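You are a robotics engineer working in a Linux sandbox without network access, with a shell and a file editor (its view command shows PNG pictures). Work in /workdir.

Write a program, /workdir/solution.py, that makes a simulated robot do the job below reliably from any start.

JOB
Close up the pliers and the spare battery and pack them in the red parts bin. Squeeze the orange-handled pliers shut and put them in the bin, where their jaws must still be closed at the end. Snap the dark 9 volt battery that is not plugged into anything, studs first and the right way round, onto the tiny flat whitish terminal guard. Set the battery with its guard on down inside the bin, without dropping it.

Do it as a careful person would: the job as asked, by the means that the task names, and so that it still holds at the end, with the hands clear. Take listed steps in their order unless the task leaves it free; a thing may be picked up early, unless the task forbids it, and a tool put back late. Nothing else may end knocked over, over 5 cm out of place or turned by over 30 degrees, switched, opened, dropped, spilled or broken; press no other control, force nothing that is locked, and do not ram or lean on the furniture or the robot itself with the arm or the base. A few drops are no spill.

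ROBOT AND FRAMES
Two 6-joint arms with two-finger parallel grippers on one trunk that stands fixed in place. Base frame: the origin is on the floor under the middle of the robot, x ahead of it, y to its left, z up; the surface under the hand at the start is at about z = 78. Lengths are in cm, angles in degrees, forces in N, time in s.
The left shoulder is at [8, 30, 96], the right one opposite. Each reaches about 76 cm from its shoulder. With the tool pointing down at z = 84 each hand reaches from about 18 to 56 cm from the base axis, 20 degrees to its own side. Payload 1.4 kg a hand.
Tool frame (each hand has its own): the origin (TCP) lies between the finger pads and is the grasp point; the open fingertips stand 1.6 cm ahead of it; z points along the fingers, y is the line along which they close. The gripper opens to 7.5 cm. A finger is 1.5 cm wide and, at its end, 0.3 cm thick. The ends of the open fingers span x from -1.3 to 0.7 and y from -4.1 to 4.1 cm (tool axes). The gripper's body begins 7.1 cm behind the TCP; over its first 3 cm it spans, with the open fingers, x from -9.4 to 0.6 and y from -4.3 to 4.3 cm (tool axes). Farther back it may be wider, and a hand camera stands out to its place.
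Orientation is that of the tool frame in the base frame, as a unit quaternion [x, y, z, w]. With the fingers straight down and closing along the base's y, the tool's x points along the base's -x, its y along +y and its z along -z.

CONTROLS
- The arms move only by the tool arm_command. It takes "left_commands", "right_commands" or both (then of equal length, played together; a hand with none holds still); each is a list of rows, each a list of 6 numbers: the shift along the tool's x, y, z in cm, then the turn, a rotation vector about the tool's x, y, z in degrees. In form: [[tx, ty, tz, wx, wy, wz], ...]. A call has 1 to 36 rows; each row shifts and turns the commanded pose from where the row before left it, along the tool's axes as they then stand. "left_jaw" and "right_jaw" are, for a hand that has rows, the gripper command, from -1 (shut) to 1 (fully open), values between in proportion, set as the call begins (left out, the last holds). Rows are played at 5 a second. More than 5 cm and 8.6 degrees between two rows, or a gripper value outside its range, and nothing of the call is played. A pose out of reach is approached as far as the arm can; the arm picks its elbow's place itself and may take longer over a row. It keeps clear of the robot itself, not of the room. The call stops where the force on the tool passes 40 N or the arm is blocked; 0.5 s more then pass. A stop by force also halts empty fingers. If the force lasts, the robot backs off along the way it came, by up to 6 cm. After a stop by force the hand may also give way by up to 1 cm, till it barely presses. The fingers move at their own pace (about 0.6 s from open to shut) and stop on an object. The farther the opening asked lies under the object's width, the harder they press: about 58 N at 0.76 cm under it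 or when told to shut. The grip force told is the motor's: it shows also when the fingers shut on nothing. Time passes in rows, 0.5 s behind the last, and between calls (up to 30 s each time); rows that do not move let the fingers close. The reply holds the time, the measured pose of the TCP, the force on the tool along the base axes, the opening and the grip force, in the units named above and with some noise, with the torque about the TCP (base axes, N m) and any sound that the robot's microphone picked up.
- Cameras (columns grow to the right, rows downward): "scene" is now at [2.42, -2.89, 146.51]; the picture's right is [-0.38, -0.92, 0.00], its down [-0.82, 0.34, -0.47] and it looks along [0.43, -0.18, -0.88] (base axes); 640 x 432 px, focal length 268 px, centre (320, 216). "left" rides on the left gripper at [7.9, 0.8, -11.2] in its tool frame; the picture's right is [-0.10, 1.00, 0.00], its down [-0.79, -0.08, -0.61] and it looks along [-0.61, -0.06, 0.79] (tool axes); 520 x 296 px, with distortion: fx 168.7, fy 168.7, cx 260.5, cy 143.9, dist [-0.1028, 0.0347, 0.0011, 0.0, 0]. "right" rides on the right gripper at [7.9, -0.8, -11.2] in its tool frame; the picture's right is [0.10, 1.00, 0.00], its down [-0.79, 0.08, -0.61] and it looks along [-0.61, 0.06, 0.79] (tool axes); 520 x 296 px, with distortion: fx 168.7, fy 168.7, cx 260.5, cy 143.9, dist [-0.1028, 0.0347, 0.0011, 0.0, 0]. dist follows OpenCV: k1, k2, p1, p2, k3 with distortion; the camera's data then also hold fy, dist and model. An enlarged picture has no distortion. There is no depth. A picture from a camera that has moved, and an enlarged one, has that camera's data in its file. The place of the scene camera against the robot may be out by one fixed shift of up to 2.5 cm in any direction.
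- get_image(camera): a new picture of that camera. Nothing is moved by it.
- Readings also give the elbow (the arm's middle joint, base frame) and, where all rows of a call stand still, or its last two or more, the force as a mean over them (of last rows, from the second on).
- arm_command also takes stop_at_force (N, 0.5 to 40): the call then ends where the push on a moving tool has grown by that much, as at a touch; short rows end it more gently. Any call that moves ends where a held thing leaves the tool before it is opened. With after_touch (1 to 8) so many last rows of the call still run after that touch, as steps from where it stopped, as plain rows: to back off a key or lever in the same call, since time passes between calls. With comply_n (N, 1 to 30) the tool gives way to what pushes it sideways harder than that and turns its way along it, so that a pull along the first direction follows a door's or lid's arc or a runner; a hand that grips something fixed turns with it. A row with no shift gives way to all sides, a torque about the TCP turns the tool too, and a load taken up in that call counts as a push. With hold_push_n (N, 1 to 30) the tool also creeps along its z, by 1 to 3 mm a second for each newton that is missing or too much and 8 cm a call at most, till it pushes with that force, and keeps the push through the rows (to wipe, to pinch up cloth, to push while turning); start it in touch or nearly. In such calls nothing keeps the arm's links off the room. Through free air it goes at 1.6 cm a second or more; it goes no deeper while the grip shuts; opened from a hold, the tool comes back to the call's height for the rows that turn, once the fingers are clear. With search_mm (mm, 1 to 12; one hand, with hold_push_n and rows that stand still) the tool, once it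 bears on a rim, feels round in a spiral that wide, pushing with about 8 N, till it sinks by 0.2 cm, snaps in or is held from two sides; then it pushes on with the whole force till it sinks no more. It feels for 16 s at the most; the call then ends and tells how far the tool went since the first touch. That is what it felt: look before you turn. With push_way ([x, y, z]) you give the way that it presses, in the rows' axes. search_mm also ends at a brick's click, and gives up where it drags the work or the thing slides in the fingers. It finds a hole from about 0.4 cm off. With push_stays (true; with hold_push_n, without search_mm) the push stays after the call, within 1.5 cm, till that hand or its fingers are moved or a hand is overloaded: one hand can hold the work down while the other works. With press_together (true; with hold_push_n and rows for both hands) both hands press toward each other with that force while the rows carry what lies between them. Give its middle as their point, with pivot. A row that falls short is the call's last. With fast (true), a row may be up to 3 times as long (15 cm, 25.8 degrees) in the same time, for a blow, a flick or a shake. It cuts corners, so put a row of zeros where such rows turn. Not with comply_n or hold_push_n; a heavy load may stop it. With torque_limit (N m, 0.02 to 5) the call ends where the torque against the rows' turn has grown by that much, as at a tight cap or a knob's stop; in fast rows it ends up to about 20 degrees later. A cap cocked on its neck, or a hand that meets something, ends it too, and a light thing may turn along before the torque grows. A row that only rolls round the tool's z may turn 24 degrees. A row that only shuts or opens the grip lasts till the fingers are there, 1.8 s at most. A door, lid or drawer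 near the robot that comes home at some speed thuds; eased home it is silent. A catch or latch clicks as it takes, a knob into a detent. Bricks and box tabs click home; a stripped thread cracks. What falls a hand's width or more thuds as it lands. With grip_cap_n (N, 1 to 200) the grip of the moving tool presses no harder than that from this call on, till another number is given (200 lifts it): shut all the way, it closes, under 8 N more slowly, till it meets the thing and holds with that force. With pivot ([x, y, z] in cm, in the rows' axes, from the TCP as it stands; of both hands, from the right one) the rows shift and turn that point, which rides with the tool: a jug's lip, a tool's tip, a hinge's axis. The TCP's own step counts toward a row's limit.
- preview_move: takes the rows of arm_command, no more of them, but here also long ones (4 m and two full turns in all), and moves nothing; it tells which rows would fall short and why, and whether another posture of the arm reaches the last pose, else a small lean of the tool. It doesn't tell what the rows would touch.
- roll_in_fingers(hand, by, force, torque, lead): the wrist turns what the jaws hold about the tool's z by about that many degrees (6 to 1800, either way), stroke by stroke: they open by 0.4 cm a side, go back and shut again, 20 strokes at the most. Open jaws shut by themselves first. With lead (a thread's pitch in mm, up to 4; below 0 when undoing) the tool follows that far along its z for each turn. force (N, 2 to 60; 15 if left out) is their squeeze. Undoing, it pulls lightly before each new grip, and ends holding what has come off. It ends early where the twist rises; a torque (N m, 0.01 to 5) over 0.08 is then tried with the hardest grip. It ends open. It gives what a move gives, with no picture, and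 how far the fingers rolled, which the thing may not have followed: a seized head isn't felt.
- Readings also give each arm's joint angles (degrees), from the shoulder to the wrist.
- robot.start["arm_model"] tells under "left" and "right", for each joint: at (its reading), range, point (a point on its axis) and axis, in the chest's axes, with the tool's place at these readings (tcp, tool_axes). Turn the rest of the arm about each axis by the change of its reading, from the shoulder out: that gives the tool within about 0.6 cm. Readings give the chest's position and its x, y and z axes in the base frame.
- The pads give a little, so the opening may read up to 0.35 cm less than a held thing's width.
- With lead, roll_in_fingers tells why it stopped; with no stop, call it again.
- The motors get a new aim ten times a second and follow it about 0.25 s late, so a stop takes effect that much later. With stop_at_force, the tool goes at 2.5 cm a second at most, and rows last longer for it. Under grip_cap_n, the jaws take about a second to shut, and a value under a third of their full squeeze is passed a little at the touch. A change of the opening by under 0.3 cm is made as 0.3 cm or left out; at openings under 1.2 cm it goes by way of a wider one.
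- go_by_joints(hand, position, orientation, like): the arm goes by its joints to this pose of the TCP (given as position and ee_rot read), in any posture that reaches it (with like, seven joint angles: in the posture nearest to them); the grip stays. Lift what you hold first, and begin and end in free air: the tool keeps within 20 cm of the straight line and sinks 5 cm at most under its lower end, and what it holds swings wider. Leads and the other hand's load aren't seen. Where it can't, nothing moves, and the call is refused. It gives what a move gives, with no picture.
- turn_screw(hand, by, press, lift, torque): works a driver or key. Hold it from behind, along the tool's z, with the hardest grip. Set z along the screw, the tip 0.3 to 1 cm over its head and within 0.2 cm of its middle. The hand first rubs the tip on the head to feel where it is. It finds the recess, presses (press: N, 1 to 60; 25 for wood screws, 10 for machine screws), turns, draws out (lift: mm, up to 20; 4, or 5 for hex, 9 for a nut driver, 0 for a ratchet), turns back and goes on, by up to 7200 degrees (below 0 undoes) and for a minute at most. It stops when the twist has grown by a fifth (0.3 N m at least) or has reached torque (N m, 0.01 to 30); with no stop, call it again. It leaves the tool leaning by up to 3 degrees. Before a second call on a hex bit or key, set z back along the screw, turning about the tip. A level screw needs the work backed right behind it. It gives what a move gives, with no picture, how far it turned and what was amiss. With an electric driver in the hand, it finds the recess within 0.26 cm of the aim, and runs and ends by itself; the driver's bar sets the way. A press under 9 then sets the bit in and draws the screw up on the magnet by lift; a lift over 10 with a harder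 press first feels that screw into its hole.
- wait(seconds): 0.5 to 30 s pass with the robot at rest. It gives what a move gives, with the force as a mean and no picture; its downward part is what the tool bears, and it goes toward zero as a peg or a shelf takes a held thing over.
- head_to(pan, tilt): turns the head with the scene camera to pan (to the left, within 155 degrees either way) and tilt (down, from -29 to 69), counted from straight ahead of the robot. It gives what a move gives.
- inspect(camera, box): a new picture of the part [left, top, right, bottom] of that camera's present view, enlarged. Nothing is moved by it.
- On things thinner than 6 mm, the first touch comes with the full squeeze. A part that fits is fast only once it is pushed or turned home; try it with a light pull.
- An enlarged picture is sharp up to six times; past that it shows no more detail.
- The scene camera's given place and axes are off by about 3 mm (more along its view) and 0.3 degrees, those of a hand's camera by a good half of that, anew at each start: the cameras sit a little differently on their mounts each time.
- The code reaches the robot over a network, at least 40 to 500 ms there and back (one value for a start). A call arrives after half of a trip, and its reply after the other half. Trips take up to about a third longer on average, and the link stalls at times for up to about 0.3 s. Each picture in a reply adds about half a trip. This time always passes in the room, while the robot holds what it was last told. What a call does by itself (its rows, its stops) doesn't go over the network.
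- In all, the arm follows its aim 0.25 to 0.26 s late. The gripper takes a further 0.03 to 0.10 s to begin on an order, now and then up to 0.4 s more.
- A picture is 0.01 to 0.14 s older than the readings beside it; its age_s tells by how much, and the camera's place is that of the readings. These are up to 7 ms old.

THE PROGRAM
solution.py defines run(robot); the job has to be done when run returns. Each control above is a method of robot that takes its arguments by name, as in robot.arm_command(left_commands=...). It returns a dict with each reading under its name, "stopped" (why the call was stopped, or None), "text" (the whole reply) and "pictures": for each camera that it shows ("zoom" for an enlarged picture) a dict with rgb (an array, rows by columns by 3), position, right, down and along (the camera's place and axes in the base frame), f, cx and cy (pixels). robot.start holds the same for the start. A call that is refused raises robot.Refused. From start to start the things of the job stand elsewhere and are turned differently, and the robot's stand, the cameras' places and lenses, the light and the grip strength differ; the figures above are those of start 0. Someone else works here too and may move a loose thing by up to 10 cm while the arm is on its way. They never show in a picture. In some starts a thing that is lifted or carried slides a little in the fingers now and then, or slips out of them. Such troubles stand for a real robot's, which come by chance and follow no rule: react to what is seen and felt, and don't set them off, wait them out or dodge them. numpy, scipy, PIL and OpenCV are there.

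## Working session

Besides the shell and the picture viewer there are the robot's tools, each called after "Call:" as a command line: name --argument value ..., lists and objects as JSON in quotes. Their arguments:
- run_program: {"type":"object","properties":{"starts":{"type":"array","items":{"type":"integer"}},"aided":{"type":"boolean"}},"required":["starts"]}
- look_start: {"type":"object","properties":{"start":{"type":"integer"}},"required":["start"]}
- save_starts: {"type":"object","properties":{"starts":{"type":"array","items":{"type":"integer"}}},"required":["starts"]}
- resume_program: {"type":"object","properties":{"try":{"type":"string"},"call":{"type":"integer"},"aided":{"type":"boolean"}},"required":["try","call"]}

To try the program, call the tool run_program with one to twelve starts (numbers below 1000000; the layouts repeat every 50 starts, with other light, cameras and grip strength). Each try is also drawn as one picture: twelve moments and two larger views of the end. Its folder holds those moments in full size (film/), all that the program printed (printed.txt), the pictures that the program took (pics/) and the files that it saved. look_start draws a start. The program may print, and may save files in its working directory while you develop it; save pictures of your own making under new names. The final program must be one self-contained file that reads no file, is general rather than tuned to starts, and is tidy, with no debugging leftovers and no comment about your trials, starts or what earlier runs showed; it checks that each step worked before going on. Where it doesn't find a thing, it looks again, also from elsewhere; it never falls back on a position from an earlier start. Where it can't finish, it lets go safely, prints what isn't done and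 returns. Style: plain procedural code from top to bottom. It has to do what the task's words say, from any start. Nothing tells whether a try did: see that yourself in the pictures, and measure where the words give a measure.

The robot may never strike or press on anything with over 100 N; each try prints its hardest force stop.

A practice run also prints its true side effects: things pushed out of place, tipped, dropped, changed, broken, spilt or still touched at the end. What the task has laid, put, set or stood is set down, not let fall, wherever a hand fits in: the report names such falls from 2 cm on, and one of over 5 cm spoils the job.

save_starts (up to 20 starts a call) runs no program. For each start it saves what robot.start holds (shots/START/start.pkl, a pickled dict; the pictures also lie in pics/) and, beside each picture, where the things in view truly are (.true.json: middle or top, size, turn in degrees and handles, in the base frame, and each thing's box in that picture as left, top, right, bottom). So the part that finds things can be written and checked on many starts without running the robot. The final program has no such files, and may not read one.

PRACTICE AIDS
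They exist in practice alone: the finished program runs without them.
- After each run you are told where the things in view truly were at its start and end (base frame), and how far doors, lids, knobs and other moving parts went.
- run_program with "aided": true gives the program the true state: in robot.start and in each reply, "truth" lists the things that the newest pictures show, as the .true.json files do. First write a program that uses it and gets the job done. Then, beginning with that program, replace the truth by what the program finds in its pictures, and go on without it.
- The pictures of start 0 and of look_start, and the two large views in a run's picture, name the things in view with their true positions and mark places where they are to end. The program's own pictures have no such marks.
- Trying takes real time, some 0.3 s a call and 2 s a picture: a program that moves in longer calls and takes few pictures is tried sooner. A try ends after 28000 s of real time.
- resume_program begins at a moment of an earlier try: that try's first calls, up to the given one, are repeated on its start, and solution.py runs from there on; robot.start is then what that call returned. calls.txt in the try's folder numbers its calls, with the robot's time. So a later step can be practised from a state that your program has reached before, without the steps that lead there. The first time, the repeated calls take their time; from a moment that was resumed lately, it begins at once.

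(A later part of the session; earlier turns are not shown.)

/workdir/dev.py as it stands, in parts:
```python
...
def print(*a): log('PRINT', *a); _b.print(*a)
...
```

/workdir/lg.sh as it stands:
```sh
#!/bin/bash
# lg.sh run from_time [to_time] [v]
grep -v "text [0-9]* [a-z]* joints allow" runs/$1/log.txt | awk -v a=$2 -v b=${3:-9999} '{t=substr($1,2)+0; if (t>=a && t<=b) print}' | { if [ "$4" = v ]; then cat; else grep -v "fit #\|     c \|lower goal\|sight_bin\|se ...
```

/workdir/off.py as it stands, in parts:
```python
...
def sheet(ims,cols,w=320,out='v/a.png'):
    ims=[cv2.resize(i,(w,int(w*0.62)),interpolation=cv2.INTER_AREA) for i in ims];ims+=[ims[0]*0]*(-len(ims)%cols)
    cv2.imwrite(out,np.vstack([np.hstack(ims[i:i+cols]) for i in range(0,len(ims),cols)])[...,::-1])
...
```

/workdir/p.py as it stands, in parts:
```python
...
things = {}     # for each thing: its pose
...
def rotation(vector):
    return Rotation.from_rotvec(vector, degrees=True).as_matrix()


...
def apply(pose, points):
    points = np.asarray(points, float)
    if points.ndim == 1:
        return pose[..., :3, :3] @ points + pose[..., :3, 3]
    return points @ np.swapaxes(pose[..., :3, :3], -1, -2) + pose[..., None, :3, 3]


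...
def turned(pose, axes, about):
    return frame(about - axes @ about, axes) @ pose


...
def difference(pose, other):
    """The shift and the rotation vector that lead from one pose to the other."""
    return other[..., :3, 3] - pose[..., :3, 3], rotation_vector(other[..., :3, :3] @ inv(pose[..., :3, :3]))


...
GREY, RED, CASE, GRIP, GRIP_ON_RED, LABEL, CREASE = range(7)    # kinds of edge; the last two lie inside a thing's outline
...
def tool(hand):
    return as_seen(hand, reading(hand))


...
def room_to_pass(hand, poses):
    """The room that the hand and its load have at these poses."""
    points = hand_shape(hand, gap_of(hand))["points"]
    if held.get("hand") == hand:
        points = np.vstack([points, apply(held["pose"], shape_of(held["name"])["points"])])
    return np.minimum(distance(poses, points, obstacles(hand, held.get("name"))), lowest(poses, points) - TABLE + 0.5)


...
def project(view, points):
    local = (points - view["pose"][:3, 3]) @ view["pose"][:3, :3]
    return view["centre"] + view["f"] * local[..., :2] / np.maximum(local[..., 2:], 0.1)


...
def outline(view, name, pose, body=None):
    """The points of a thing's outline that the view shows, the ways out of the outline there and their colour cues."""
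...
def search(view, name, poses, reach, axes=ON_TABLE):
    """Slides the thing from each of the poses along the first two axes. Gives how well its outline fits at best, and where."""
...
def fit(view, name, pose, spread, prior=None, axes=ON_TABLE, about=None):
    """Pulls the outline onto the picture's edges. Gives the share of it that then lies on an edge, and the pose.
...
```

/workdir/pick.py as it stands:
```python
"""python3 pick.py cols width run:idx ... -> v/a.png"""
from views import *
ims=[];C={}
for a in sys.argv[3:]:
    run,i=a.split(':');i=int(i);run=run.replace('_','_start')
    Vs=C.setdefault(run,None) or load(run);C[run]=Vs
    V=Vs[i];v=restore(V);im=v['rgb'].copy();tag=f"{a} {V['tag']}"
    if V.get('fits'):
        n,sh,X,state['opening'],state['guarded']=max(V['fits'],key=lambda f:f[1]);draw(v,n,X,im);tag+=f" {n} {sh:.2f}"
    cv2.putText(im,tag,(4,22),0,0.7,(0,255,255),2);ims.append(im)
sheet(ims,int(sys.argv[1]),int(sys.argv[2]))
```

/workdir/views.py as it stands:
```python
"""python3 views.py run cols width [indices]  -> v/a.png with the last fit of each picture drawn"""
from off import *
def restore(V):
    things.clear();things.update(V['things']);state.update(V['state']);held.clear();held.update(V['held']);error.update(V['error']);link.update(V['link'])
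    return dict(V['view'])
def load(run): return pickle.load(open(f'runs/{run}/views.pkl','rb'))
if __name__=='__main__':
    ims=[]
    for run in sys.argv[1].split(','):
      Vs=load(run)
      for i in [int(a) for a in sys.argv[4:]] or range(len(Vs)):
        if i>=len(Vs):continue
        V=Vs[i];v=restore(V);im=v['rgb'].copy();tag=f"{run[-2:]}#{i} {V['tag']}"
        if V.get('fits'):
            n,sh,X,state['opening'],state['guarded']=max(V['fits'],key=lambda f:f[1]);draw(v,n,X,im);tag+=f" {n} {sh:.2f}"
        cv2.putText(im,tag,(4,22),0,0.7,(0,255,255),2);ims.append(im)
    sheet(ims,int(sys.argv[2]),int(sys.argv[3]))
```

```bash
cd /workdir && W=190 ./lg.sh 031_start4 104 260 v | grep -v "fit #.*bin" | head -90; python3 pick.py 3 520 031_4:18 031_4:19 031_4:31 031_4:32 031_4:33 031_4:39
```

```text
[105] sight_bin -> right True err [-0.1 -0.86 -0.46] [-0.53 0.63 -0.85]
[106] sight_bin -> right False err [-0.1 -0.86 -0.46] [-0.53 0.63 -0.85]
[106] fit #17 right pliers 0.88 moved [-0.03 0.02 0.03] [0.58 0.19 0.57]
[106] check_grip -> slid 0.26 gap 6.46 in tool [-3.63 0.16 2.41] now [ 61.71 -21.67 89.67] y-77.0 t20.1 TRUE [61.8, -17.1, 90.2] y-76.0 t18 pivot [61.7, -21.5, 90.3] open -0.0
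[106] route -> right to [ 60.94 -15.72 84.83] q [ 12. 63. 38. 66. -5. 101.] least 0.22 top 107 call 74
[112] sight_bin -> right True err [-0.23 -0.65 -0.58] [-0.4 0.74 -0.63]
[117] sight_bin -> right True err [-0.22 -0.5 -0.48] [-0.43 0.7 -0.36]
[122] sight_bin -> right True err [-0.22 -0.51 -0.59] [-0.55 0.88 -0.24]
[127] sight_bin -> right True err [-0.2 -0.53 -0.66] [-0.69 1.07 -0.3 ]
[132] sight_bin -> right True err [-0.24 -0.48 -0.62] [-0.6 1.14 -0.26]
[137] sight_bin -> right True err [-0.14 -0.68 -0.56] [-0.89 1.03 -0.46]
[142] sight_bin -> right True err [-0.17 -0.68 -0.53] [-0.89 0.99 -0.47]
[146] sight_bin -> right True err [-0.11 -0.67 -0.49] [-0.95 0.92 -0.56]
[152] sight_bin -> right True err [-0.14 -0.59 -0.46] [-1.03 0.91 -0.65]
[156] sight_bin -> right True err [-0.08 -0.59 -0.47] [-0.95 0.89 -0.83]
[162] sight_bin -> right True err [-0.06 -0.55 -0.46] [-0.91 0.79 -0.81]
[167] sight_bin -> right True err [-0.2 -0.46 -0.44] [-0.9 0.79 -0.64]
[171] sight_bin -> right True err [-0.19 -0.42 -0.36] [-1.02 0.79 -0.61]
[177] fit #31 right pliers 0.34 moved [ 0.01 0.01 -0.03] [-0.06 -0.03 0.18]
[177] fit #31 right pliers 0.82 moved [ 0.12 -0.38 -0.04] [-4.97 0.3 0.03]
[177] check_grip -> slid 4.87 gap 6.42 in tool [-5.38 0.27 2.63] now [ 61.75 -21.25 82.64] y-85.7 t15.6 TRUE [62.4, -15.8, 83.4] y-87.0 t25 pivot [61.3, -19.9, 84.9] open -0.0
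[177] choose -> pliers right width 6.42 grip z [-0.12 0.01 -0.99] goal [ 61.47 -19.33 78.67] y-86.0 t11.6 final True
[177] route -> right to [ 60.73 -14.42 86.03] q [ 10. 62. 41. 63. 8. 101.] least 0.41 top 96 call 131
[191] sight_bin -> right False err [-0.19 -0.42 -0.36] [-1.02 0.79 -0.61]
[191] fit #32 right pliers 0.47 moved [ 0.04 -0.02 -0.06] [-0.19 0.01 0.3 ]
[191] fit #32 right pliers 0.79 moved [-0.03 0.06 0.18] [-1.09 -0.44 0.05]
[191] check_grip -> slid 3.03 gap 6.32 in tool [-5.75 0.32 2.08] now [ 62.17 -21.84 90.63] y-77.6 t31.2 TRUE [61.6, -16.4, 90.6] y-82.0 t41 pivot [61.0, -20.3, 92.6] open -0.0
[191] choose -> pliers right width 6.32 grip z [-0.34 0.03 -0.94] goal [ 60.97 -19.7 79.46] y-88.1 t8.8 final True
[191] route -> right to [ 60.51 -14.74 87.03] q [ 7. 64. 36. 68. 16. 101.] least 0.15 top 97 call 140
[196] sight_bin -> right False err [-0.19 -0.42 -0.36] [-1.02 0.79 -0.61]
[197] sight_bin -> right False err [-0.19 -0.42 -0.36] [-1.02 0.79 -0.61]
[197] fit #33 right pliers 0.73 moved [-0.01 -0.29 -0.08] [-0.49 -0.03 -0.32]
[197] check_grip -> slid 0.36 gap 6.32 in tool [-6.05 0.3 2.08] now [ 61.33 -22.13 87.38] y-86.6 t13.5 TRUE [62.0, -16.7, 89.0] y-89.0 t24 pivot [60.8, -20.8, 90.3] open -0.0
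[197] route -> right to [ 60.51 -14.74 87.03] q [ 7. 64. 36. 68. 16. 101.] least 0.03 top 98 call 143
[202] sight_bin -> right True err [-0.07 -0.56 -0.52] [-1.11 0.92 -1. ]
[208] sight_bin -> right True err [-0.16 -0.65 -0.56] [-1.12 1.01 -1.03]
[212] sight_bin -> right True err [-0.12 -0.69 -0.47] [-1.05 0.93 -1.21]
[217] sight_bin -> right True err [-0.07 -0.83 -0.4 ] [-1.16 0.92 -1.12]
[222] sight_bin -> right True err [-0.08 -0.83 -0.37] [-1.06 0.91 -1.13]
[226] fit #39 right pliers 0.63 moved [-0.01 -0.01 -0.02] [-0.13 0.1 0.15]
[226] fit #39 right pliers 0.78 moved [-0.02 -0.01 0.24] [-0.91 0.08 0.03]
[226] check_grip -> slid 0.07 gap 6.3 in tool [-6.06 0.29 2.09] now [ 60.88 -19.92 83.12] y-88.3 t8.7 TRUE [61.7, -14.3, 84.7] y-89.0 t23 pivot [60.5, -18.3, 86.3] open -0.0
[231] lower goal [ 60.53 -14.48 83.18]
[233] c [ 60.54 -14.28 86.75] r [0.43 0.13 0.23] F [13.8, 1.7, -2.2] gap 6.3 strain [0.51 0.51 1.85] 
[234] c [ 60.6 -14.41 86.63] r [0.43 0.13 0.23] F [2.7, 0.1, -1.7] gap 6.3 strain [0.5 0.46 1.37] 
[235] c [ 60.62 -14.41 86.12] r [0.17 0.21 0.31] F [6.2, 0.0, -0.8] gap 6.3 strain [0.48 0.41 1.3 ] 
[236] c [ 60.45 -14.42 84.83] r [0.13 1. 0. ] F [13.0, 1.8, -1.8] gap 6.3 strain [0.63 0.36 1.99] 
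[237] c [ 60.53 -14.47 84.52] r [0.19 0.4 0.17] F [7.5, 0.7, -1.7] gap 6.3 strain [0.69 0.37 1.71] 
[239] c [ 60.55 -14.48 84.5 ] r [0.11 0.32 0.15] F [-0.9, 0.2, -2.6] gap 6.3 strain [0.73 0.37 1.45] 
[240] c [ 60.65 -14.41 84.49] r [ 0.08 -0.02 0.27] F [3.7, 0.4, -1.3] gap 6.3 strain [0.66 0.3 1.17] 
[241] c [ 60.67 -14.45 83.86] r [ 0.1 -0.18 0.16] F [7.7, 1.6, -2.1] gap 6.3 strain [0.58 0.27 1.5 ] 
[242] c [ 60.64 -14.46 83.36] r [ 0.17 -0.26 0.16] F [9.6, 0.5, -1.6] gap 6.29 strain [0.49 0.25 1.69] 
[243] c [ 60.54 -14.49 83.06] r [ 0.11 -0.16 0. ] F [16.6, 0.8, -2.3] gap 6.29 strain [0.49 0.26 1.68] 
[245] c [ 60.53 -14.41 82.95] r [ 0.11 -0.16 0. ] F [13.5, 1.3, -2.3] gap 6.29 strain [0.49 0.19 1.49] 
[246] c [ 60.52 -14.45 82.83] r [ 0.19 -0.08 0.02] F [-1.4, 0.3, -2.4] gap 6.29 strain [0.51 0.15 1.31] 
[247] c [ 60.54 -14.52 82.7 ] r [ 0.1 -0.14 -0.07] F [5.4, 0.4, -0.5] gap 6.29 strain [0.51 0.19 1.14] 
[248] c [ 60.34 -14.51 82.43] r [-0.21 0.37 -0.11] F [-15.0, -1.4, -2.4] gap 6.29 strain [0.7 0.21 1.11] 
[250] c [ 60.66 -14.5 82.42] r [-0.22 -0.29 -0.12] F [-12.1, -1.5, -1.4] gap 6.29 strain [0.58 0.23 0.83] 
[251] c [ 60.7 -14.55 82.42] r [-0.16 -0.55 0.01] F [-9.8, -0.4, -2.3] gap 6.29 strain [0.43 0.3 0.53] 
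[252] c [ 60.74 -14.48 82.4 ] r [-0.23 -0.45 -0.14] F [2.0, -0.5, 0.0] gap 6.29 strain [0.23 0.3 0.24] 
[253] c [ 60.45 -14.47 82.41] r [-0.13 0.11 -0.06] F [-0.5, -0.6, -1.2] gap 6.29 strain [0.31 0.28 0.83] 
[253] lower -> right height -0.78 off [-0.08 0.02 -0.77] [-0.13 0.11 -0.06] F [-0.5, -0.6, -1.2]
[256] set_gap -> right 7.2: 7.18 force 0.1
```

View /workdir/v/a.png

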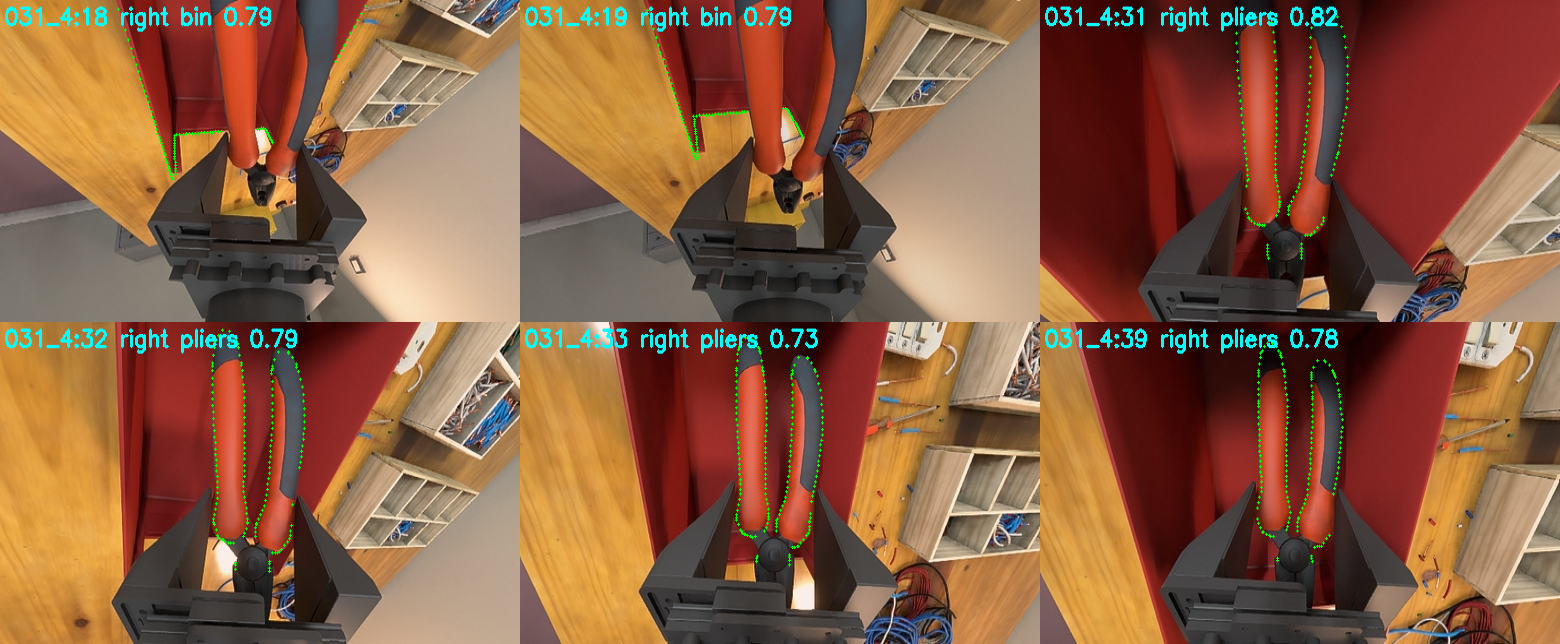

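```bash
cd /workdir && python3 - <<'E'
from views import *
Vs=load('031_start4')
for i in range(16,40):
    V=Vs[i];restore(V);t=V['T'].get('orange combination pliers',{});h=V['T'].get('pliers handle',{})
    X=things['pliers'];print(i,V['link']['clock'],tool('right')[:3,3],'bel',X[:3,3]+X[:3,2]*0.9,f"tilt {np.degrees(np.arccos(X[2,2])):.0f}",'true',h.get('pivot'),t.get('tilt'),V['link']['right_finger_gap'],V['link']['right_contact_force'], 'room', room_to_pass('right',tool('right')[None]))
E
python3 pick.py 4 400 031_4:20 031_4:21 031_4:22 031_4:23 031_4:24 031_4:25 031_4:26 031_4:27 031_4:28 031_4:29 031_4:30 031_4:31
```

```text
16 104.6 [ 59.8 -18.8  92.8] bel [ 60.8 -22.8  92.4] tilt 21 true [61.0, -22.0, 92.1] 20 6.46 [-14.0, -4.7, -7.0] room [3.1]
17 106.5 [ 60.4 -17.7  90.8] bel [ 61.4 -21.6  90.5] tilt 20 true [61.7, -21.5, 90.3] 18 6.46 [-6.1, -1.6, -5.0] room [2.2]
18 111.8 [ 60.2 -18.8  94.7] bel [ 61.1 -22.8  94.5] tilt 24 true [61.3, -22.4, 94.2] 22 6.46 [10.0, 3.1, 0.2] room [3.6]
19 116.8 [ 59.6 -20.2  97.2] bel [ 60.4 -24.2  97.1] tilt 27 true [60.7, -24.0, 96.9] 25 6.46 [0.5, 0.8, -3.5] room [4.5]
20 121.9 [ 59.  -21.5 100.6] bel [ 59.6 -25.6 100.7] tilt 31 true [60.0, -25.5, 100.5] 29 6.46 [2.8, 1.6, -3.2] room [6.]
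21 126.9 [ 57.6 -23.  103.9] bel [ 58.1 -27.  104.1] tilt 35 true [58.5, -26.9, 103.9] 33 6.46 [6.8, 2.0, 1.0] room [6.]
22 131.8 [ 56.7 -24.3 106.9] bel [ 57.1 -28.4 107.2] tilt 38 true [57.4, -28.2, 107.1] 37 6.46 [-0.1, 0.3, -3.0] room [6.]
23 136.7 [ 57.7 -23.2 104.9] bel [ 58.2 -27.3 105.2] tilt 36 true [58.6, -27.4, 105.1] 35 6.46 [-3.2, -0.9, -5.1] room [6.]
24 141.5 [ 58.9 -21.7 101.5] bel [ 59.7 -25.7 101.8] tilt 33 true [60.0, -25.7, 101.7] 32 6.46 [-6.5, -2.5, -6.5] room [6.]
25 146.5 [ 59.9 -20.   99.1] bel [ 60.9 -24.   99.4] tilt 31 true [61.3, -24.0, 99.1] 29 6.46 [-12.6, -4.7, -7.8] room [5.5]
26 151.5 [ 60.4 -18.4  95.7] bel [ 61.6 -22.3  95.8] tilt 28 true [61.9, -22.3, 95.7] 26 6.46 [-3.2, -0.4, -2.8] room [3.4]
27 156.3 [ 60.8 -17.   92.5] bel [ 62.2 -20.8  92.6] tilt 25 true [62.6, -21.0, 92.4] 24 6.46 [-12.0, -4.7, -6.5] room [2.1]
28 161.7 [ 60.9 -15.5  89.3] bel [ 62.5 -19.3  89.3] tilt 22 true [62.9, -19.5, 89.1] 21 6.46 [-5.0, -2.6, -2.4] room [1.2]
29 166.6 [ 60.9 -15.6  87.3] bel [ 62.1 -19.4  86.7] tilt 18 true [62.3, -19.5, 86.5] 17 6.46 [-5.9, -1.7, -3.4] room [1.1]
30 171.4 [ 61.4 -15.4  86.3] bel [ 62.2 -19.3  85.3] tilt 17 true [62.4, -19.5, 85.3] 16 6.45 [8.2, 3.1, 0.1] room [0.7]
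31 177.3 [ 60.9 -15.8  84.9] bel [ 61.4 -19.6  83.6] tilt 15 true [61.3, -19.9, 84.9] 25 6.42 [-9.3, -1.7, -5.0] room [0.2]
32 191.4 [ 59.8 -16.4  92.2] bel [ 61.9 -21.4  90.9] tilt 23 true [61.0, -20.3, 92.6] 41 6.32 [-9.9, -2.3, -5.7] room [2.3]
33 197.2 [ 60.4 -16.9  90.9] bel [ 61.2 -21.8  88.3] tilt 13 true [60.8, -20.8, 90.3] 24 6.32 [-13.3, -1.5, -4.8] room [1.9]
34 202.5 [ 58.9 -17.8  93.6] bel [ 59.8 -23.2  91.5] tilt 18 true [59.3, -21.7, 93.4] 30 6.3 [4.0, 1.0, -3.7] room [3.2]
35 207.5 [ 58.2 -19.2  96.5] bel [ 58.9 -24.7  94.6] tilt 21 true [58.4, -22.8, 96.6] 34 6.3 [5.7, 0.6, -2.3] room [3.6]
36 212.4 [ 59.1 -18.6  95.6] bel [ 59.7 -24.2  93.6] tilt 20 true [59.3, -22.4, 95.7] 33 6.3 [-6.3, -0.9, -5.3] room [3.2]
37 217.2 [ 59.8 -17.1  92.4] bel [ 60.4 -22.5  90.2] tilt 16 true [60.0, -20.8, 92.4] 29 6.3 [-9.3, -1.4, -5.2] room [2.3]
38 222.3 [ 60.4 -15.5  89.1] bel [ 60.8 -20.8  86.6] tilt 12 true [60.5, -19.1, 88.8] 26 6.3 [-4.1, -0.8, -3.1] room [1.3]
39 225.7 [ 60.5 -14.7  86.8] bel [ 60.8 -19.8  84. ] tilt 9 true [60.5, -18.3, 86.3] 23 6.3 [-11.6, -1.4, -3.8] room [-0.1]
```

View /workdir/v/a.png

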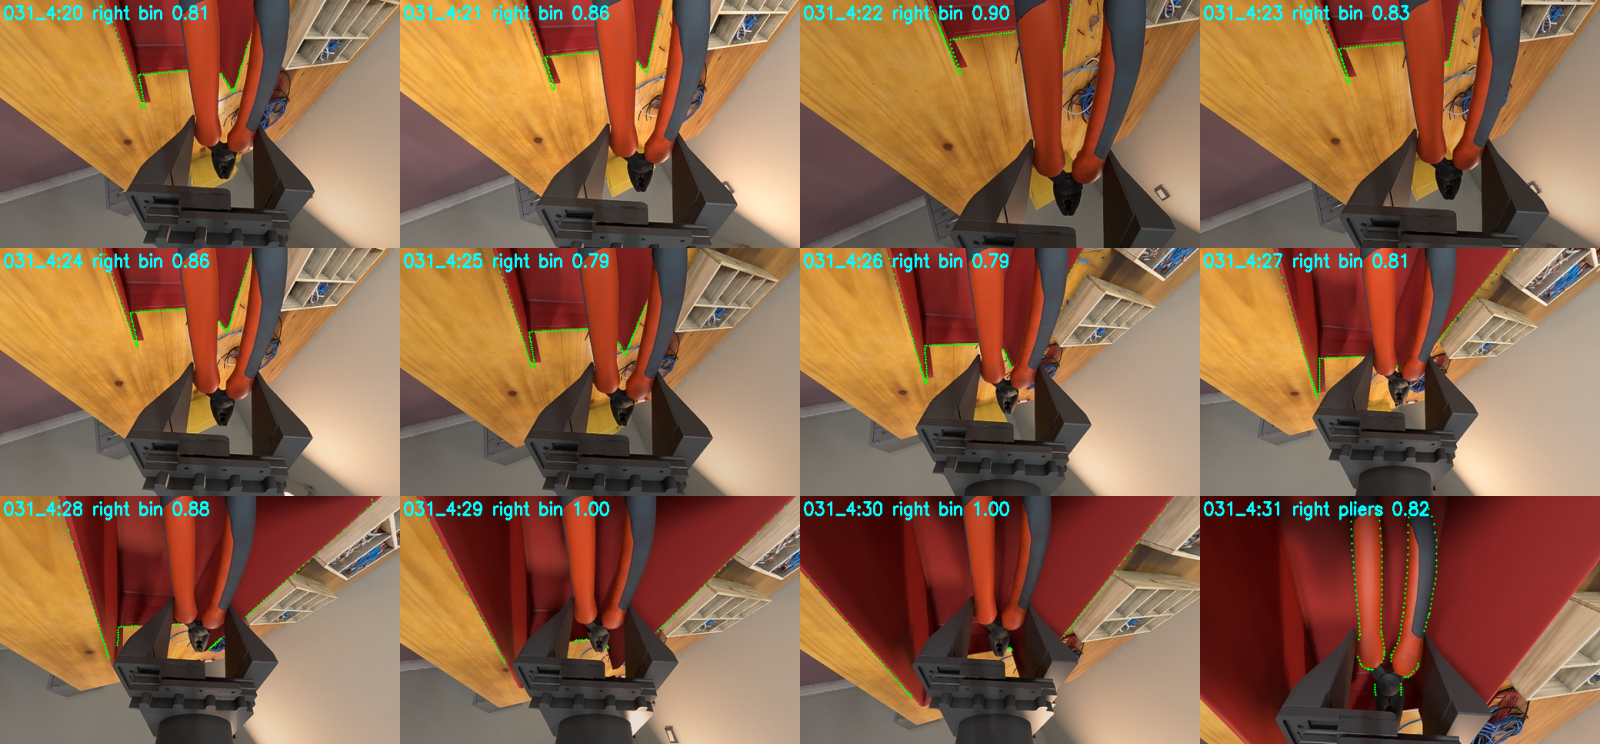

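```bash
cd /workdir && cat > t46.py <<'E'
from views import *
np.set_printoptions(precision=2)
Vs=load('031_start4');base=Vs[30]['held']['pose']
for i in (31,32,33,39):
    V=Vs[i];v=restore(V);hand='right';name='pliers'
    X0=tool(hand)@base;axes,middle=tool(hand)[:3,[0,2,1]],tool(hand)[:3,3]
    print(i,'true tilt',V['T']['orange combination pliers']['tilt'],V['T']['pliers handle']['pivot'])
    for a in range(-36,13,6):
        P=turned(X0,rotation(axes[:,2]*a),middle)
        sh,X=fit(v,name,P,(0.5,0.5,0.2,2,2,4),axes=axes,about=middle)
        sh,X=fit(v,name,X,(0.5,0.5,0.2,2,2,4),P,axes=axes,about=middle)
        print('  ',a,f"{sh:.2f} tilt {np.degrees(np.arccos(X[2,2])):.0f}",X[:3,3]+0.9*X[:3,2],'slide',(apply(X@inv(X0),middle)-middle)@axes)
E
python3 t46.py
```

```text
31 true tilt 25 [61.3, -19.9, 84.9]
   -36 0.90 tilt 29 [ 61.02 -19.39  85.5 ] slide [ 0.36  0.47 -0.02]
   -30 0.94 tilt 26 [ 61.14 -19.69  85.18] slide [0.11 0.62 0.01]
   -24 0.94 tilt 24 [ 61.26 -19.99  84.85] slide [-0.15  0.74  0.03]
   -18 0.77 tilt 19 [ 61.32 -20.    84.63] slide [-0.13  0.52  0.03]
   -12 0.52 tilt 14 [ 61.28 -19.83  84.51] slide [0.   0.01 0.02]
   -6 0.55 tilt 13 [ 61.33 -19.81  84.28] slide [-0.06 -0.18  0.03]
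   0 0.41 tilt 15 [ 61.39 -19.81  84.  ] slide [-0.19 -0.31  0.04]
   6 0.32 tilt 19 [ 61.5  -19.54  83.33] slide [-0.1  -0.11  0.02]
   12 0.27 tilt 23 [ 61.56 -19.35  82.98] slide [-0.06 -0.03  0.02]
32 true tilt 41 [61.0, -20.3, 92.6]
   -36 0.90 tilt 40 [ 60.78 -20.32  92.97] slide [-0.23  0.84 -0.01]
   -30 0.38 tilt 32 [ 60.66 -20.42  92.89] slide [-0.11  0.18  0.03]
   -24 0.45 tilt 27 [ 60.93 -20.25  92.44] slide [ 0.07  0.19 -0.02]
   -18 0.41 tilt 24 [ 61.01 -20.28  92.24] slide [ 0.02 -0.01 -0.01]
   -12 0.40 tilt 22 [ 61.12 -20.28  91.95] slide [-0.04 -0.13 -0.01]
   -6 0.39 tilt 22 [ 61.27 -20.24  91.56] slide [-0.11 -0.14  0.  ]
   0 0.34 tilt 23 [ 61.37 -20.1   91.12] slide [-0.11 -0.09 -0.01]
   6 0.35 tilt 25 [ 61.54 -20.03  90.8 ] slide [-0.26 -0.15  0.03]
   12 0.37 tilt 28 [ 61.56 -19.85  90.59] slide [-0.26 -0.25  0.03]
33 true tilt 24 [60.8, -20.8, 90.3]
   -36 0.43 tilt 17 [ 60.56 -20.67  90.43] slide [0.15 0.48 0.04]
   -30 0.42 tilt 14 [ 60.62 -20.79  90.05] slide [0.01 0.4  0.06]
   -24 0.48 tilt 13 [ 60.76 -20.67  89.87] slide [ 0.12  0.18 -0.01]
   -18 0.44 tilt 15 [ 60.8  -20.65  89.65] slide [ 0.07 -0.04  0.  ]
   -12 0.44 tilt 18 [ 60.86 -20.63  89.37] slide [-0.03 -0.13  0.01]
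   -6 0.44 tilt 23 [ 60.93 -20.55  89.08] slide [-0.13 -0.24  0.02]
   0 0.40 tilt 28 [ 61.03 -20.37  88.7 ] slide [-0.19 -0.23  0.04]
   6 0.37 tilt 33 [ 61.06 -20.23  88.49] slide [-0.27 -0.34  0.04]
   12 0.36 tilt 40 [ 61.15 -19.92  88.16] slide [-0.32 -0.38  0.06]
39 true tilt 23 [60.5, -18.3, 86.3]
   -36 0.44 tilt 13 [ 60.45 -18.53  86.24] slide [0.07 0.48 0.02]
   -30 0.46 tilt 8 [ 60.52 -18.53  85.95] slide [ 0.09  0.28 -0.03]
   -24 0.48 tilt 8 [ 60.54 -18.52  85.7 ] slide [ 0.06  0.12 -0.03]
   -18 0.44 tilt 11 [ 60.58 -18.52  85.46] slide [-0.   -0.03 -0.02]
   -12 0.42 tilt 16 [ 60.59 -18.47  85.18] slide [-0.08 -0.18 -0.01]
   -6 0.47 tilt 21 [ 60.69 -18.37  84.83] slide [-0.18 -0.22  0.01]
   0 0.37 tilt 27 [ 60.74 -18.18  84.49] slide [-0.22 -0.23  0.01]
   6 0.37 tilt 32 [ 60.75 -18.04  84.34] slide [-0.27 -0.38  0.01]
   12 0.28 tilt 39 [ 60.84 -17.63  83.91] slide [-0.25 -0.27  0.02]
```

```bash
cd /workdir && grep -h "check_grip" runs/029_start*/log.txt runs/031_start*/log.txt | awk '{print $5}' | sort -n | tail -22 | tr '\n' ' '; echo; grep "check_grip -> slid [0-9]*\.[0-9]*" runs/029_start*/log.txt runs/031_start*/log.txt | awk '$5>0.6' | sed 's/  */ /g' | cut -c6-200; cat > t47.py <<'E'
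from views import *
import glob
np.set_printoptions(precision=2)
for d in sorted(glob.glob('runs/029_start*')+glob.glob('runs/031_start*')):
    Vs=load(d[5:])
    for i,V in enumerate(Vs):
        F=V.get('fits',[]);H=V['held']
        if H and F and V['tag']==H['hand'] and all(f[0]==H['name'] for f in F) and H['name']!='guard' and F[0][1]<0.8:
            v=restore(V);hand,name=H['hand'],H['name']
            axes,middle=tool(hand)[:3,[0,2,1]],tool(hand)[:3,3]
            poses=[turned(things[name],rotation(axes[:,2]*a),middle) for a in range(-40,41,4)]
            sh,X=fit(v,name,search(v,name,poses,1.0,axes)[1],(0.5,0.5,0.2,2,2,4),axes=axes,about=middle)
            T=V['T'].get({'pliers':'orange combination pliers','battery':'spare 9 volt battery'}[name],{})
            print(f"{d[5:]}:{i} {name} {[round(float(f[1]),2) for f in F]} wide {sh:.2f} angle {difference(things[name],X)[1]@axes[:,2]:.0f} slide {(apply(X@inv(things[name]),middle)-middle)@axes} tilt {np.degrees(np.arccos(X[2,2])):.0f} bel {np.degrees(np.arccos(things[name][2,2])):.0f} true {T.get('tilt')}",flush=True)
E
python3 t47.py
```

```text
0.37 0.39 0.41 0.43 0.45 0.52 0.54 0.58 0.61 0.71 0.83 0.85 1.02 1.03 1.38 1.41 1.72 2.47 3.03 3.06 3.52 4.87 
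029_start1/log.txt:[88] check_grip -> slid 0.85 gap 6.46 in tool [-2.99 0.05 3.88] now [ 32.18 -18.54 81.9 ] y-86.3 t0.2 TRUE [35.3, -13.2, 82.9] y-85.0 t0 pivot [34.4, -17.5, 82.8] open -0.0
029_start22/log.txt:[84] check_grip -> slid 0.71 gap 6.48 in tool [ 3.63 -0.22 -0.33] now [ 36.92 -18.13 82.04] y-80.9 t1.3 TRUE [36.5, -14.7, 82.8] y-81.0 t0 pivot [35.9, -19.1, 82.8] open -0.0
029_start5/log.txt:[59] check_grip -> slid 1.02 gap 6.49 in tool [ 3.61 -0.36 0.31] now [ 46.45 -29.85 81.62] y-133.3 t0.8 TRUE [48.8, -27.0, 82.8] y-130.0 t1 pivot [45.1, -29.4, 82.8] open -0.0
031_start11/log.txt:[102] check_grip -> slid 1.38 gap 6.48 in tool [ 3.01 -0.15 0.27] now [ 60.68 -12.2 93.52] y-74.3 t29.2 TRUE [60.4, -6.4, 94.2] y-74.0 t28 pivot [60.4, -10.7, 93.2] open -0.0
031_start13/log.txt:[62] check_grip -> slid 3.06 gap 6.47 in tool [ 3.24 -0.04 2.64] now [ 39.47 -19.66 80.39] y-54.5 t12.4 TRUE [37.0, -16.6, 82.7] y-51.0 t0 pivot [38.6, -20.7, 82.7] open -0.0
031_start15/log.txt:[70] check_grip -> slid 0.61 gap 6.48 in tool [ 3.79 -0.19 0.32] now [ 27.1 -21.47 81.98] y-118.7 t0.6 TRUE [31.8, -16.6, 82.9] y-118.0 t0 pivot [28.6, -19.8, 82.9] open -0.0
031_start15/log.txt:[484] check_grip -> slid 1.41 gap 1.63 in tool [ 0.99 -0.05 5.11] now [ 45.6 -16.98 84.03] y-2.2 t15.2 TRUE [47.4, -15.2, 87.0] y-1.0 t4
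031_start16/log.txt:[162] check_grip -> slid 0.83 gap 6.51 in tool [-3.6 -0.07 2.63] now [ 32.26 -10.06 81.82] y-6.8 t0.5 TRUE [30.5, -8.7, 82.8] y-6.0 t1 pivot [34.5, -10.4, 82.8] open -0.0
031_start16/log.txt:[194] check_grip -> slid 3.52 gap 6.51 in tool [-4.49 0.03 2.48] now [ 49.95 -11.85 82.48] y-87.0 t14.7 TRUE [52.8, -8.2, 83.1] y-87.0 t17 pivot [51.7, -12.5, 83.9] open -0.0
031_start17/log.txt:[90] check_grip -> slid 2.47 gap 6.39 in tool [ 3.82 -0.36 1.52] now [ 31.92 -21.2 80.95] y-119.9 t10.7 TRUE [33.6, -18.0, 82.9] y-118.0 t0 pivot [30.5, -21.1, 82.9] open -0.0
031_start17/log.txt:[100] check_grip -> slid 1.72 gap 6.39 in tool [ 3.85 -0.41 0.92] now [ 58.39 -13.76 88.11] y-83.7 t17.6 TRUE [57.6, -9.3, 88.6] y-84.0 t20 pivot [56.8, -13.6, 89.2] open -0.0
031_start4/log.txt:[96] check_grip -> slid 1.03 gap 6.46 in tool [-3.65 0.18 2.45] now [ 40.53 -29.14 81.84] y-91.1 t1.1 TRUE [41.9, -24.0, 82.8] y-91.0 t0 pivot [40.6, -28.3, 82.8] open -0.0
031_start4/log.txt:[177] check_grip -> slid 4.87 gap 6.42 in tool [-5.38 0.27 2.63] now [ 61.75 -21.25 82.64] y-85.7 t15.6 TRUE [62.4, -15.8, 83.4] y-87.0 t25 pivot [61.3, -19.9, 84.9] open -0.0
031_start4/log.txt:[191] check_grip -> slid 3.03 gap 6.32 in tool [-5.75 0.32 2.08] now [ 62.17 -21.84 90.63] y-77.6 t31.2 TRUE [61.6, -16.4, 90.6] y-82.0 t41 pivot [61.0, -20.3, 92.6] open -0.0
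029_start0:16 pliers [0.66, 0.65] wide 0.75 angle -5 slide [ 0.2  -0.29  0.03] tilt 5 bel 0 true 0
029_start0:20 pliers [0.79] wide 0.85 angle 0 slide [-0.08 -0.03 -0.01] tilt 22 bel 22 true 23
029_start0:41 battery [0.72] wide 0.93 angle -42 slide [-0.27  1.02 -0.  ] tilt 107 bel 80 true 83
029_start0:70 battery [0.0, 0.0] wide 0.00 angle -28 slide [-0.64  1.   -0.  ] tilt 26 bel 8 true 8
029_start1:69 battery [0.0, 0.0] wide 0.00 angle -40 slide [-0.86  1.   -0.  ] tilt 38 bel 11 true 11
029_start12:16 pliers [0.22, 0.38] wide 0.38 angle -6 slide [-0.73  1.09  0.17] tilt 6 bel 1 true 0
029_start12:18 pliers [0.21, 0.29] wide 0.30 angle -5 slide [-0.05  0.27 -0.  ] tilt 21 bel 24 true 23
029_start12:25 pliers [0.17, 0.28] wide 0.18 angle -20 slide [-0.96  0.48 -0.01] tilt 22 bel 16 true 15
029_start12:76 battery [0.0, 0.0] wide 0.00 angle -4 slide [-0.79  1.   -0.  ] tilt 7 bel 7 true 8
029_start14:28 pliers [0.46, 0.47] wide 0.49 angle 17 slide [1.08 0.13 0.07] tilt 20 bel 11 true 10
029_start14:83 battery [0.0, 0.0] wide 0.00 angle -40 slide [ 0. -0. -0.] tilt 40 bel 6 true 6
029_start22:15 pliers [0.56, 0.8] wide 0.96 angle 1 slide [-0.11 -0.01 -0.1 ] tilt 1 bel 0 true 0
029_start22:82 battery [0.74] wide 0.52 angle 25 slide [-1.28  0.99 -0.03] tilt 22 bel 3 true 2
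029_start22:87 battery [0.0, 0.0] wide 0.00 angle -32 slide [-0.29  1.   -0.  ] tilt 30 bel 3 true 4
029_start31:16 pliers [0.16, 0.36] wide 0.35 angle 15 slide [-0.95 -0.35 -0.03] tilt 15 bel 1 true 0
029_start31:20 pliers [0.14, 0.22] wide 0.30 angle -32 slide [-0.36  1.21  0.01] tilt 26 bel 12 true 11
029_start31:25 pliers [0.17, 0.41] wide 0.38 angle -40 slide [-0.12  1.1   0.01] tilt 42 bel 7 true 5
029_start31:100 battery [0.0, 0.0] wide 0.00 angle -4 slide [-0.57  1.   -0.  ] tilt 5 bel 9 true 10
029_start31:105 battery [0.0, 0.0] wide 0.00 angle -8 slide [-0.5   0.93  0.  ] tilt 3 bel 10 true 12
029_start5:15 pliers [0.52, 0.77] wide 0.49 angle -36 slide [-0.17  1.09 -0.16] tilt 35 bel 1 true 1
029_start5:19 pliers [0.52, 0.64] wide 0.32 angle 29 slide [ 1.07  0.56 -0.03] tilt 31 bel 19 true 18
029_start5:32 pliers [0.73] wide 0.25 angle 29 slide [0.94 0.94 0.06] tilt 31 bel 17 true 16
029_start5:74 battery [0.0, 0.0] wide 0.00 angle -40 slide [0. 1. 0.] tilt 33 bel 8 true 9
029_start8:26 pliers [0.69, 0.62] wide 0.55 angle -15 slide [-0.3   0.85  0.07] tilt 15 bel 0 true 1
029_start8:30 pliers [0.72] wide 0.71 angle 0 slide [-0.15 -0.06 -0.01] tilt 13 bel 13 true 13
029_start8:48 battery [0.71] wide 0.62 angle 12 slide [-0.51  0.28  0.  ] tilt 57 bel 67 true 66
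029_start8:70 battery [0.0, 0.0] wide 0.00 angle -36 slide [-0.21  1.   -0.  ] tilt 31 bel 6 true 8
029_start8:79 battery [0.0, 0.0] wide 0.00 angle 16 slide [0.05 0.21 0.  ] tilt 25 bel 9 true 10
031_start10:20 pliers [0.69, 0.6] wide 0.59 angle -3 slide [-0.4   0.82 -0.04] tilt 16 bel 17 true 17
031_start10:26 pliers [0.72] wide 0.72 angle -0 slide [-0.03  0.06  0.04] tilt 16 bel 16 true 16
031_start10:88 battery [0.0, 0.0] wide 0.00 angle -20 slide [-0.29  1.    0.  ] tilt 18 bel 2 true 4
031_start11:16 pliers [0.16, 0.16] wide 0.21 angle 16 slide [ 0.76 -0.92  0.02] tilt 17 bel 1 true 1
031_start11:18 pliers [0.37, 0.53] wide 0.26 angle 16 slide [-0.7  -0.33  0.  ] tilt 28 bel 28 true 28
031_start11:22 pliers [0.51, 0.36] wide 0.30 angle 8 slide [-0.95 -1.04  0.05] tilt 20 bel 23 true 21
031_start11:44 pliers [0.55, 0.51] wide 0.54 angle 20 slide [-0.22  1.07 -0.06] tilt 28 bel 19 true 19
031_start11:54 pliers [0.16, 0.35] wide 0.43 angle 17 slide [0.34 0.46 0.06] tilt 18 bel 16 true 15
031_start11:160 battery [0.0, 0.0] wide 0.00 angle -24 slide [ 0.79  1.   -0.  ] tilt 20 bel 7 true 8
031_start11:168 battery [0.0, 0.0] wide 0.00 angle 40 slide [-0.14 -0.36 -0.  ] tilt 46 bel 6 true 8
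031_start13:16 pliers [0.45, 0.68] wide 0.53 angle -28 slide [-0.25  0.89  0.03] tilt 28 bel 0 true 0
031_start13:20 pliers [0.65, 0.78] wide 0.67 angle -4 slide [ 0.25 -0.39 -0.01] tilt 17 bel 18 true 25
031_start13:27 pliers [0.63, 0.64] wide 0.64 angle -0 slide [-0.01 -0.16  0.02] tilt 13 bel 13 true 20
031_start13:96 battery [0.0, 0.0] wide 0.00 angle -32 slide [-0.36  0.93  0.  ] tilt 28 bel 4 true 8
031_start15:27 pliers [0.78] wide 0.78 angle 0 slide [-0.06  0.16  0.05] tilt 0 bel 0 true 1
031_start15:100 battery [0.37, 0.54] wide 0.46 angle 36 slide [-0.91  0.63 -0.1 ] tilt 39 bel 5 true 4
031_start15:104 battery [0.73] wide 0.99 angle -16 slide [ 1.09 -0.61  0.  ] tilt 20 bel 11 true 19
031_start15:107 battery [0.76] wide 0.98 angle -17 slide [ 1.   -0.34 -0.05] tilt 23 bel 11 true 21
031_start16:51 pliers [0.45, 0.9] wide 0.90 angle -13 slide [-0.42  0.86 -0.  ] tilt 15 bel 14 true 17
031_start16:121 battery [0.53, 0.57] wide 0.60 angle 20 slide [-1.13  1.17 -0.04] tilt 23 bel 4 true 5
031_start16:126 battery [0.0, 0.0] wide 0.00 angle -28 slide [-0.43  1.   -0.  ] tilt 22 bel 7 true 8
031_start17:28 pliers [0.37, 0.6] wide 0.54 angle -40 slide [ 0.19  1.08 -0.06] tilt 40 bel 0 true 0
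031_start17:33 pliers [0.55, 0.74] wide 0.74 angle 9 slide [-0.15 -0.12 -0.04] tilt 18 bel 16 true 20
031_start17:102 battery [0.0, 0.0] wide 0.00 angle -40 slide [ 0. -0. -0.] tilt 39 bel 3 true 5
031_start18:31 pliers [0.77] wide 0.74 angle 2 slide [-0.3   0.19  0.08] tilt 8 bel 7 true 6
031_start18:83 battery [0.0, 0.0] wide 0.00 angle 0 slide [-0.86  1.    0.  ] tilt 1 bel 1 true 2
031_start2:16 pliers [0.72] wide 0.87 angle 1 slide [-0.26  0.43  0.13] tilt 1 bel 0 true 0
031_start2:236 battery [0.0, 0.0] wide 0.00 angle -40 slide [-0. -0.  0.] tilt 37 bel 4 true 2
031_start3:15 pliers [0.28, 0.47] wide 0.11 angle 29 slide [0.42 0.19 0.02] tilt 29 bel 0 true 1
031_start3:20 pliers [0.45, 0.57] wide 0.23 angle 28 slide [0.54 0.38 0.09] tilt 31 bel 22 true 22
031_start3:26 pliers [0.23, 0.3] wide 0.25 angle -20 slide [-0.74  0.64  0.02] tilt 29 bel 13 true 12
031_start3:91 battery [0.0, 0.0] wide 0.00 angle -40 slide [ 0.07  1.   -0.  ] tilt 33 bel 8 true 9
031_start4:15 pliers [0.53, 0.88] wide 0.90 angle 1 slide [ 0.03  0.31 -0.04] tilt 1 bel 0 true 0
031_start4:31 pliers [0.34, 0.82] wide 0.95 angle -24 slide [-0.58  1.03  0.04] tilt 20 bel 15 true 25
031_start4:32 pliers [0.47, 0.79] wide 0.93 angle -21 slide [ 0.97  0.46 -0.04] tilt 37 bel 23 true 41
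031_start4:33 pliers [0.73] wide 0.93 angle -10 slide [ 0.84 -0.12 -0.03] tilt 19 bel 13 true 24
031_start4:39 pliers [0.63, 0.78] wide 0.73 angle -5 slide [0.39 0.04 0.01] tilt 12 bel 9 true 23
031_start7:15 pliers [0.74] wide 0.62 angle -16 slide [-0.33  0.85 -0.05] tilt 15 bel 1 true 1
031_start7:65 battery [0.0, 0.0] wide 0.00 angle -16 slide [-0.64  0.93 -0.  ] tilt 14 bel 2 true 3
031_start9:16 pliers [0.27, 0.42] wide 0.38 angle -15 slide [-0.41  0.81 -0.15] tilt 15 bel 0 true 0
031_start9:20 pliers [0.23, 0.42] wide 0.40 angle 22 slide [-0.53 -0.66 -0.07] tilt 19 bel 7 true 7
031_start9:25 pliers [0.21, 0.46] wide 0.30 angle 22 slide [-0.99 -0.26 -0.05] tilt 20 bel 7 true 12
031_start9:72 battery [0.54, 0.55] wide 0.42 angle 40 slide [-1.   -0.29 -0.03] tilt 39 bel 1 true 2
031_start9:76 battery [0.0, 0.0] wide 0.00 angle 28 slide [-0.93 -0.07  0.  ] tilt 33 bel 5 true 6
```

```bash
cd /workdir && cat > t48.py <<'E'
from views import *
ims=[];C={}
for a in sys.argv[1:]:
    run,i=a.split(':');Vs=C.get(run) or load(run.replace('_','_start'));C[run]=Vs;V=Vs[int(i)];v=restore(V)
    n=V['held']['name'];X=things[n]
    P,out,cues=outline(v,n,X);im=v['rgb'].copy()
    for u,c in zip(project(v,P),cues): cv2.circle(im,(int(u[0]),int(u[1])),1,{GREY:(0,255,255)}.get(c,(0,255,0)),-1)
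    cv2.putText(im,f"{a} {n} {len(P)}",(4,22),0,0.7,(0,255,255),2);ims.append(im)
sheet(ims,3,530)
E
python3 t48.py 029_12:16 029_31:16 031_11:16 031_13:16 031_17:28 031_3:15 031_9:25 031_15:100 029_0:70
```

```text
(no output)
```

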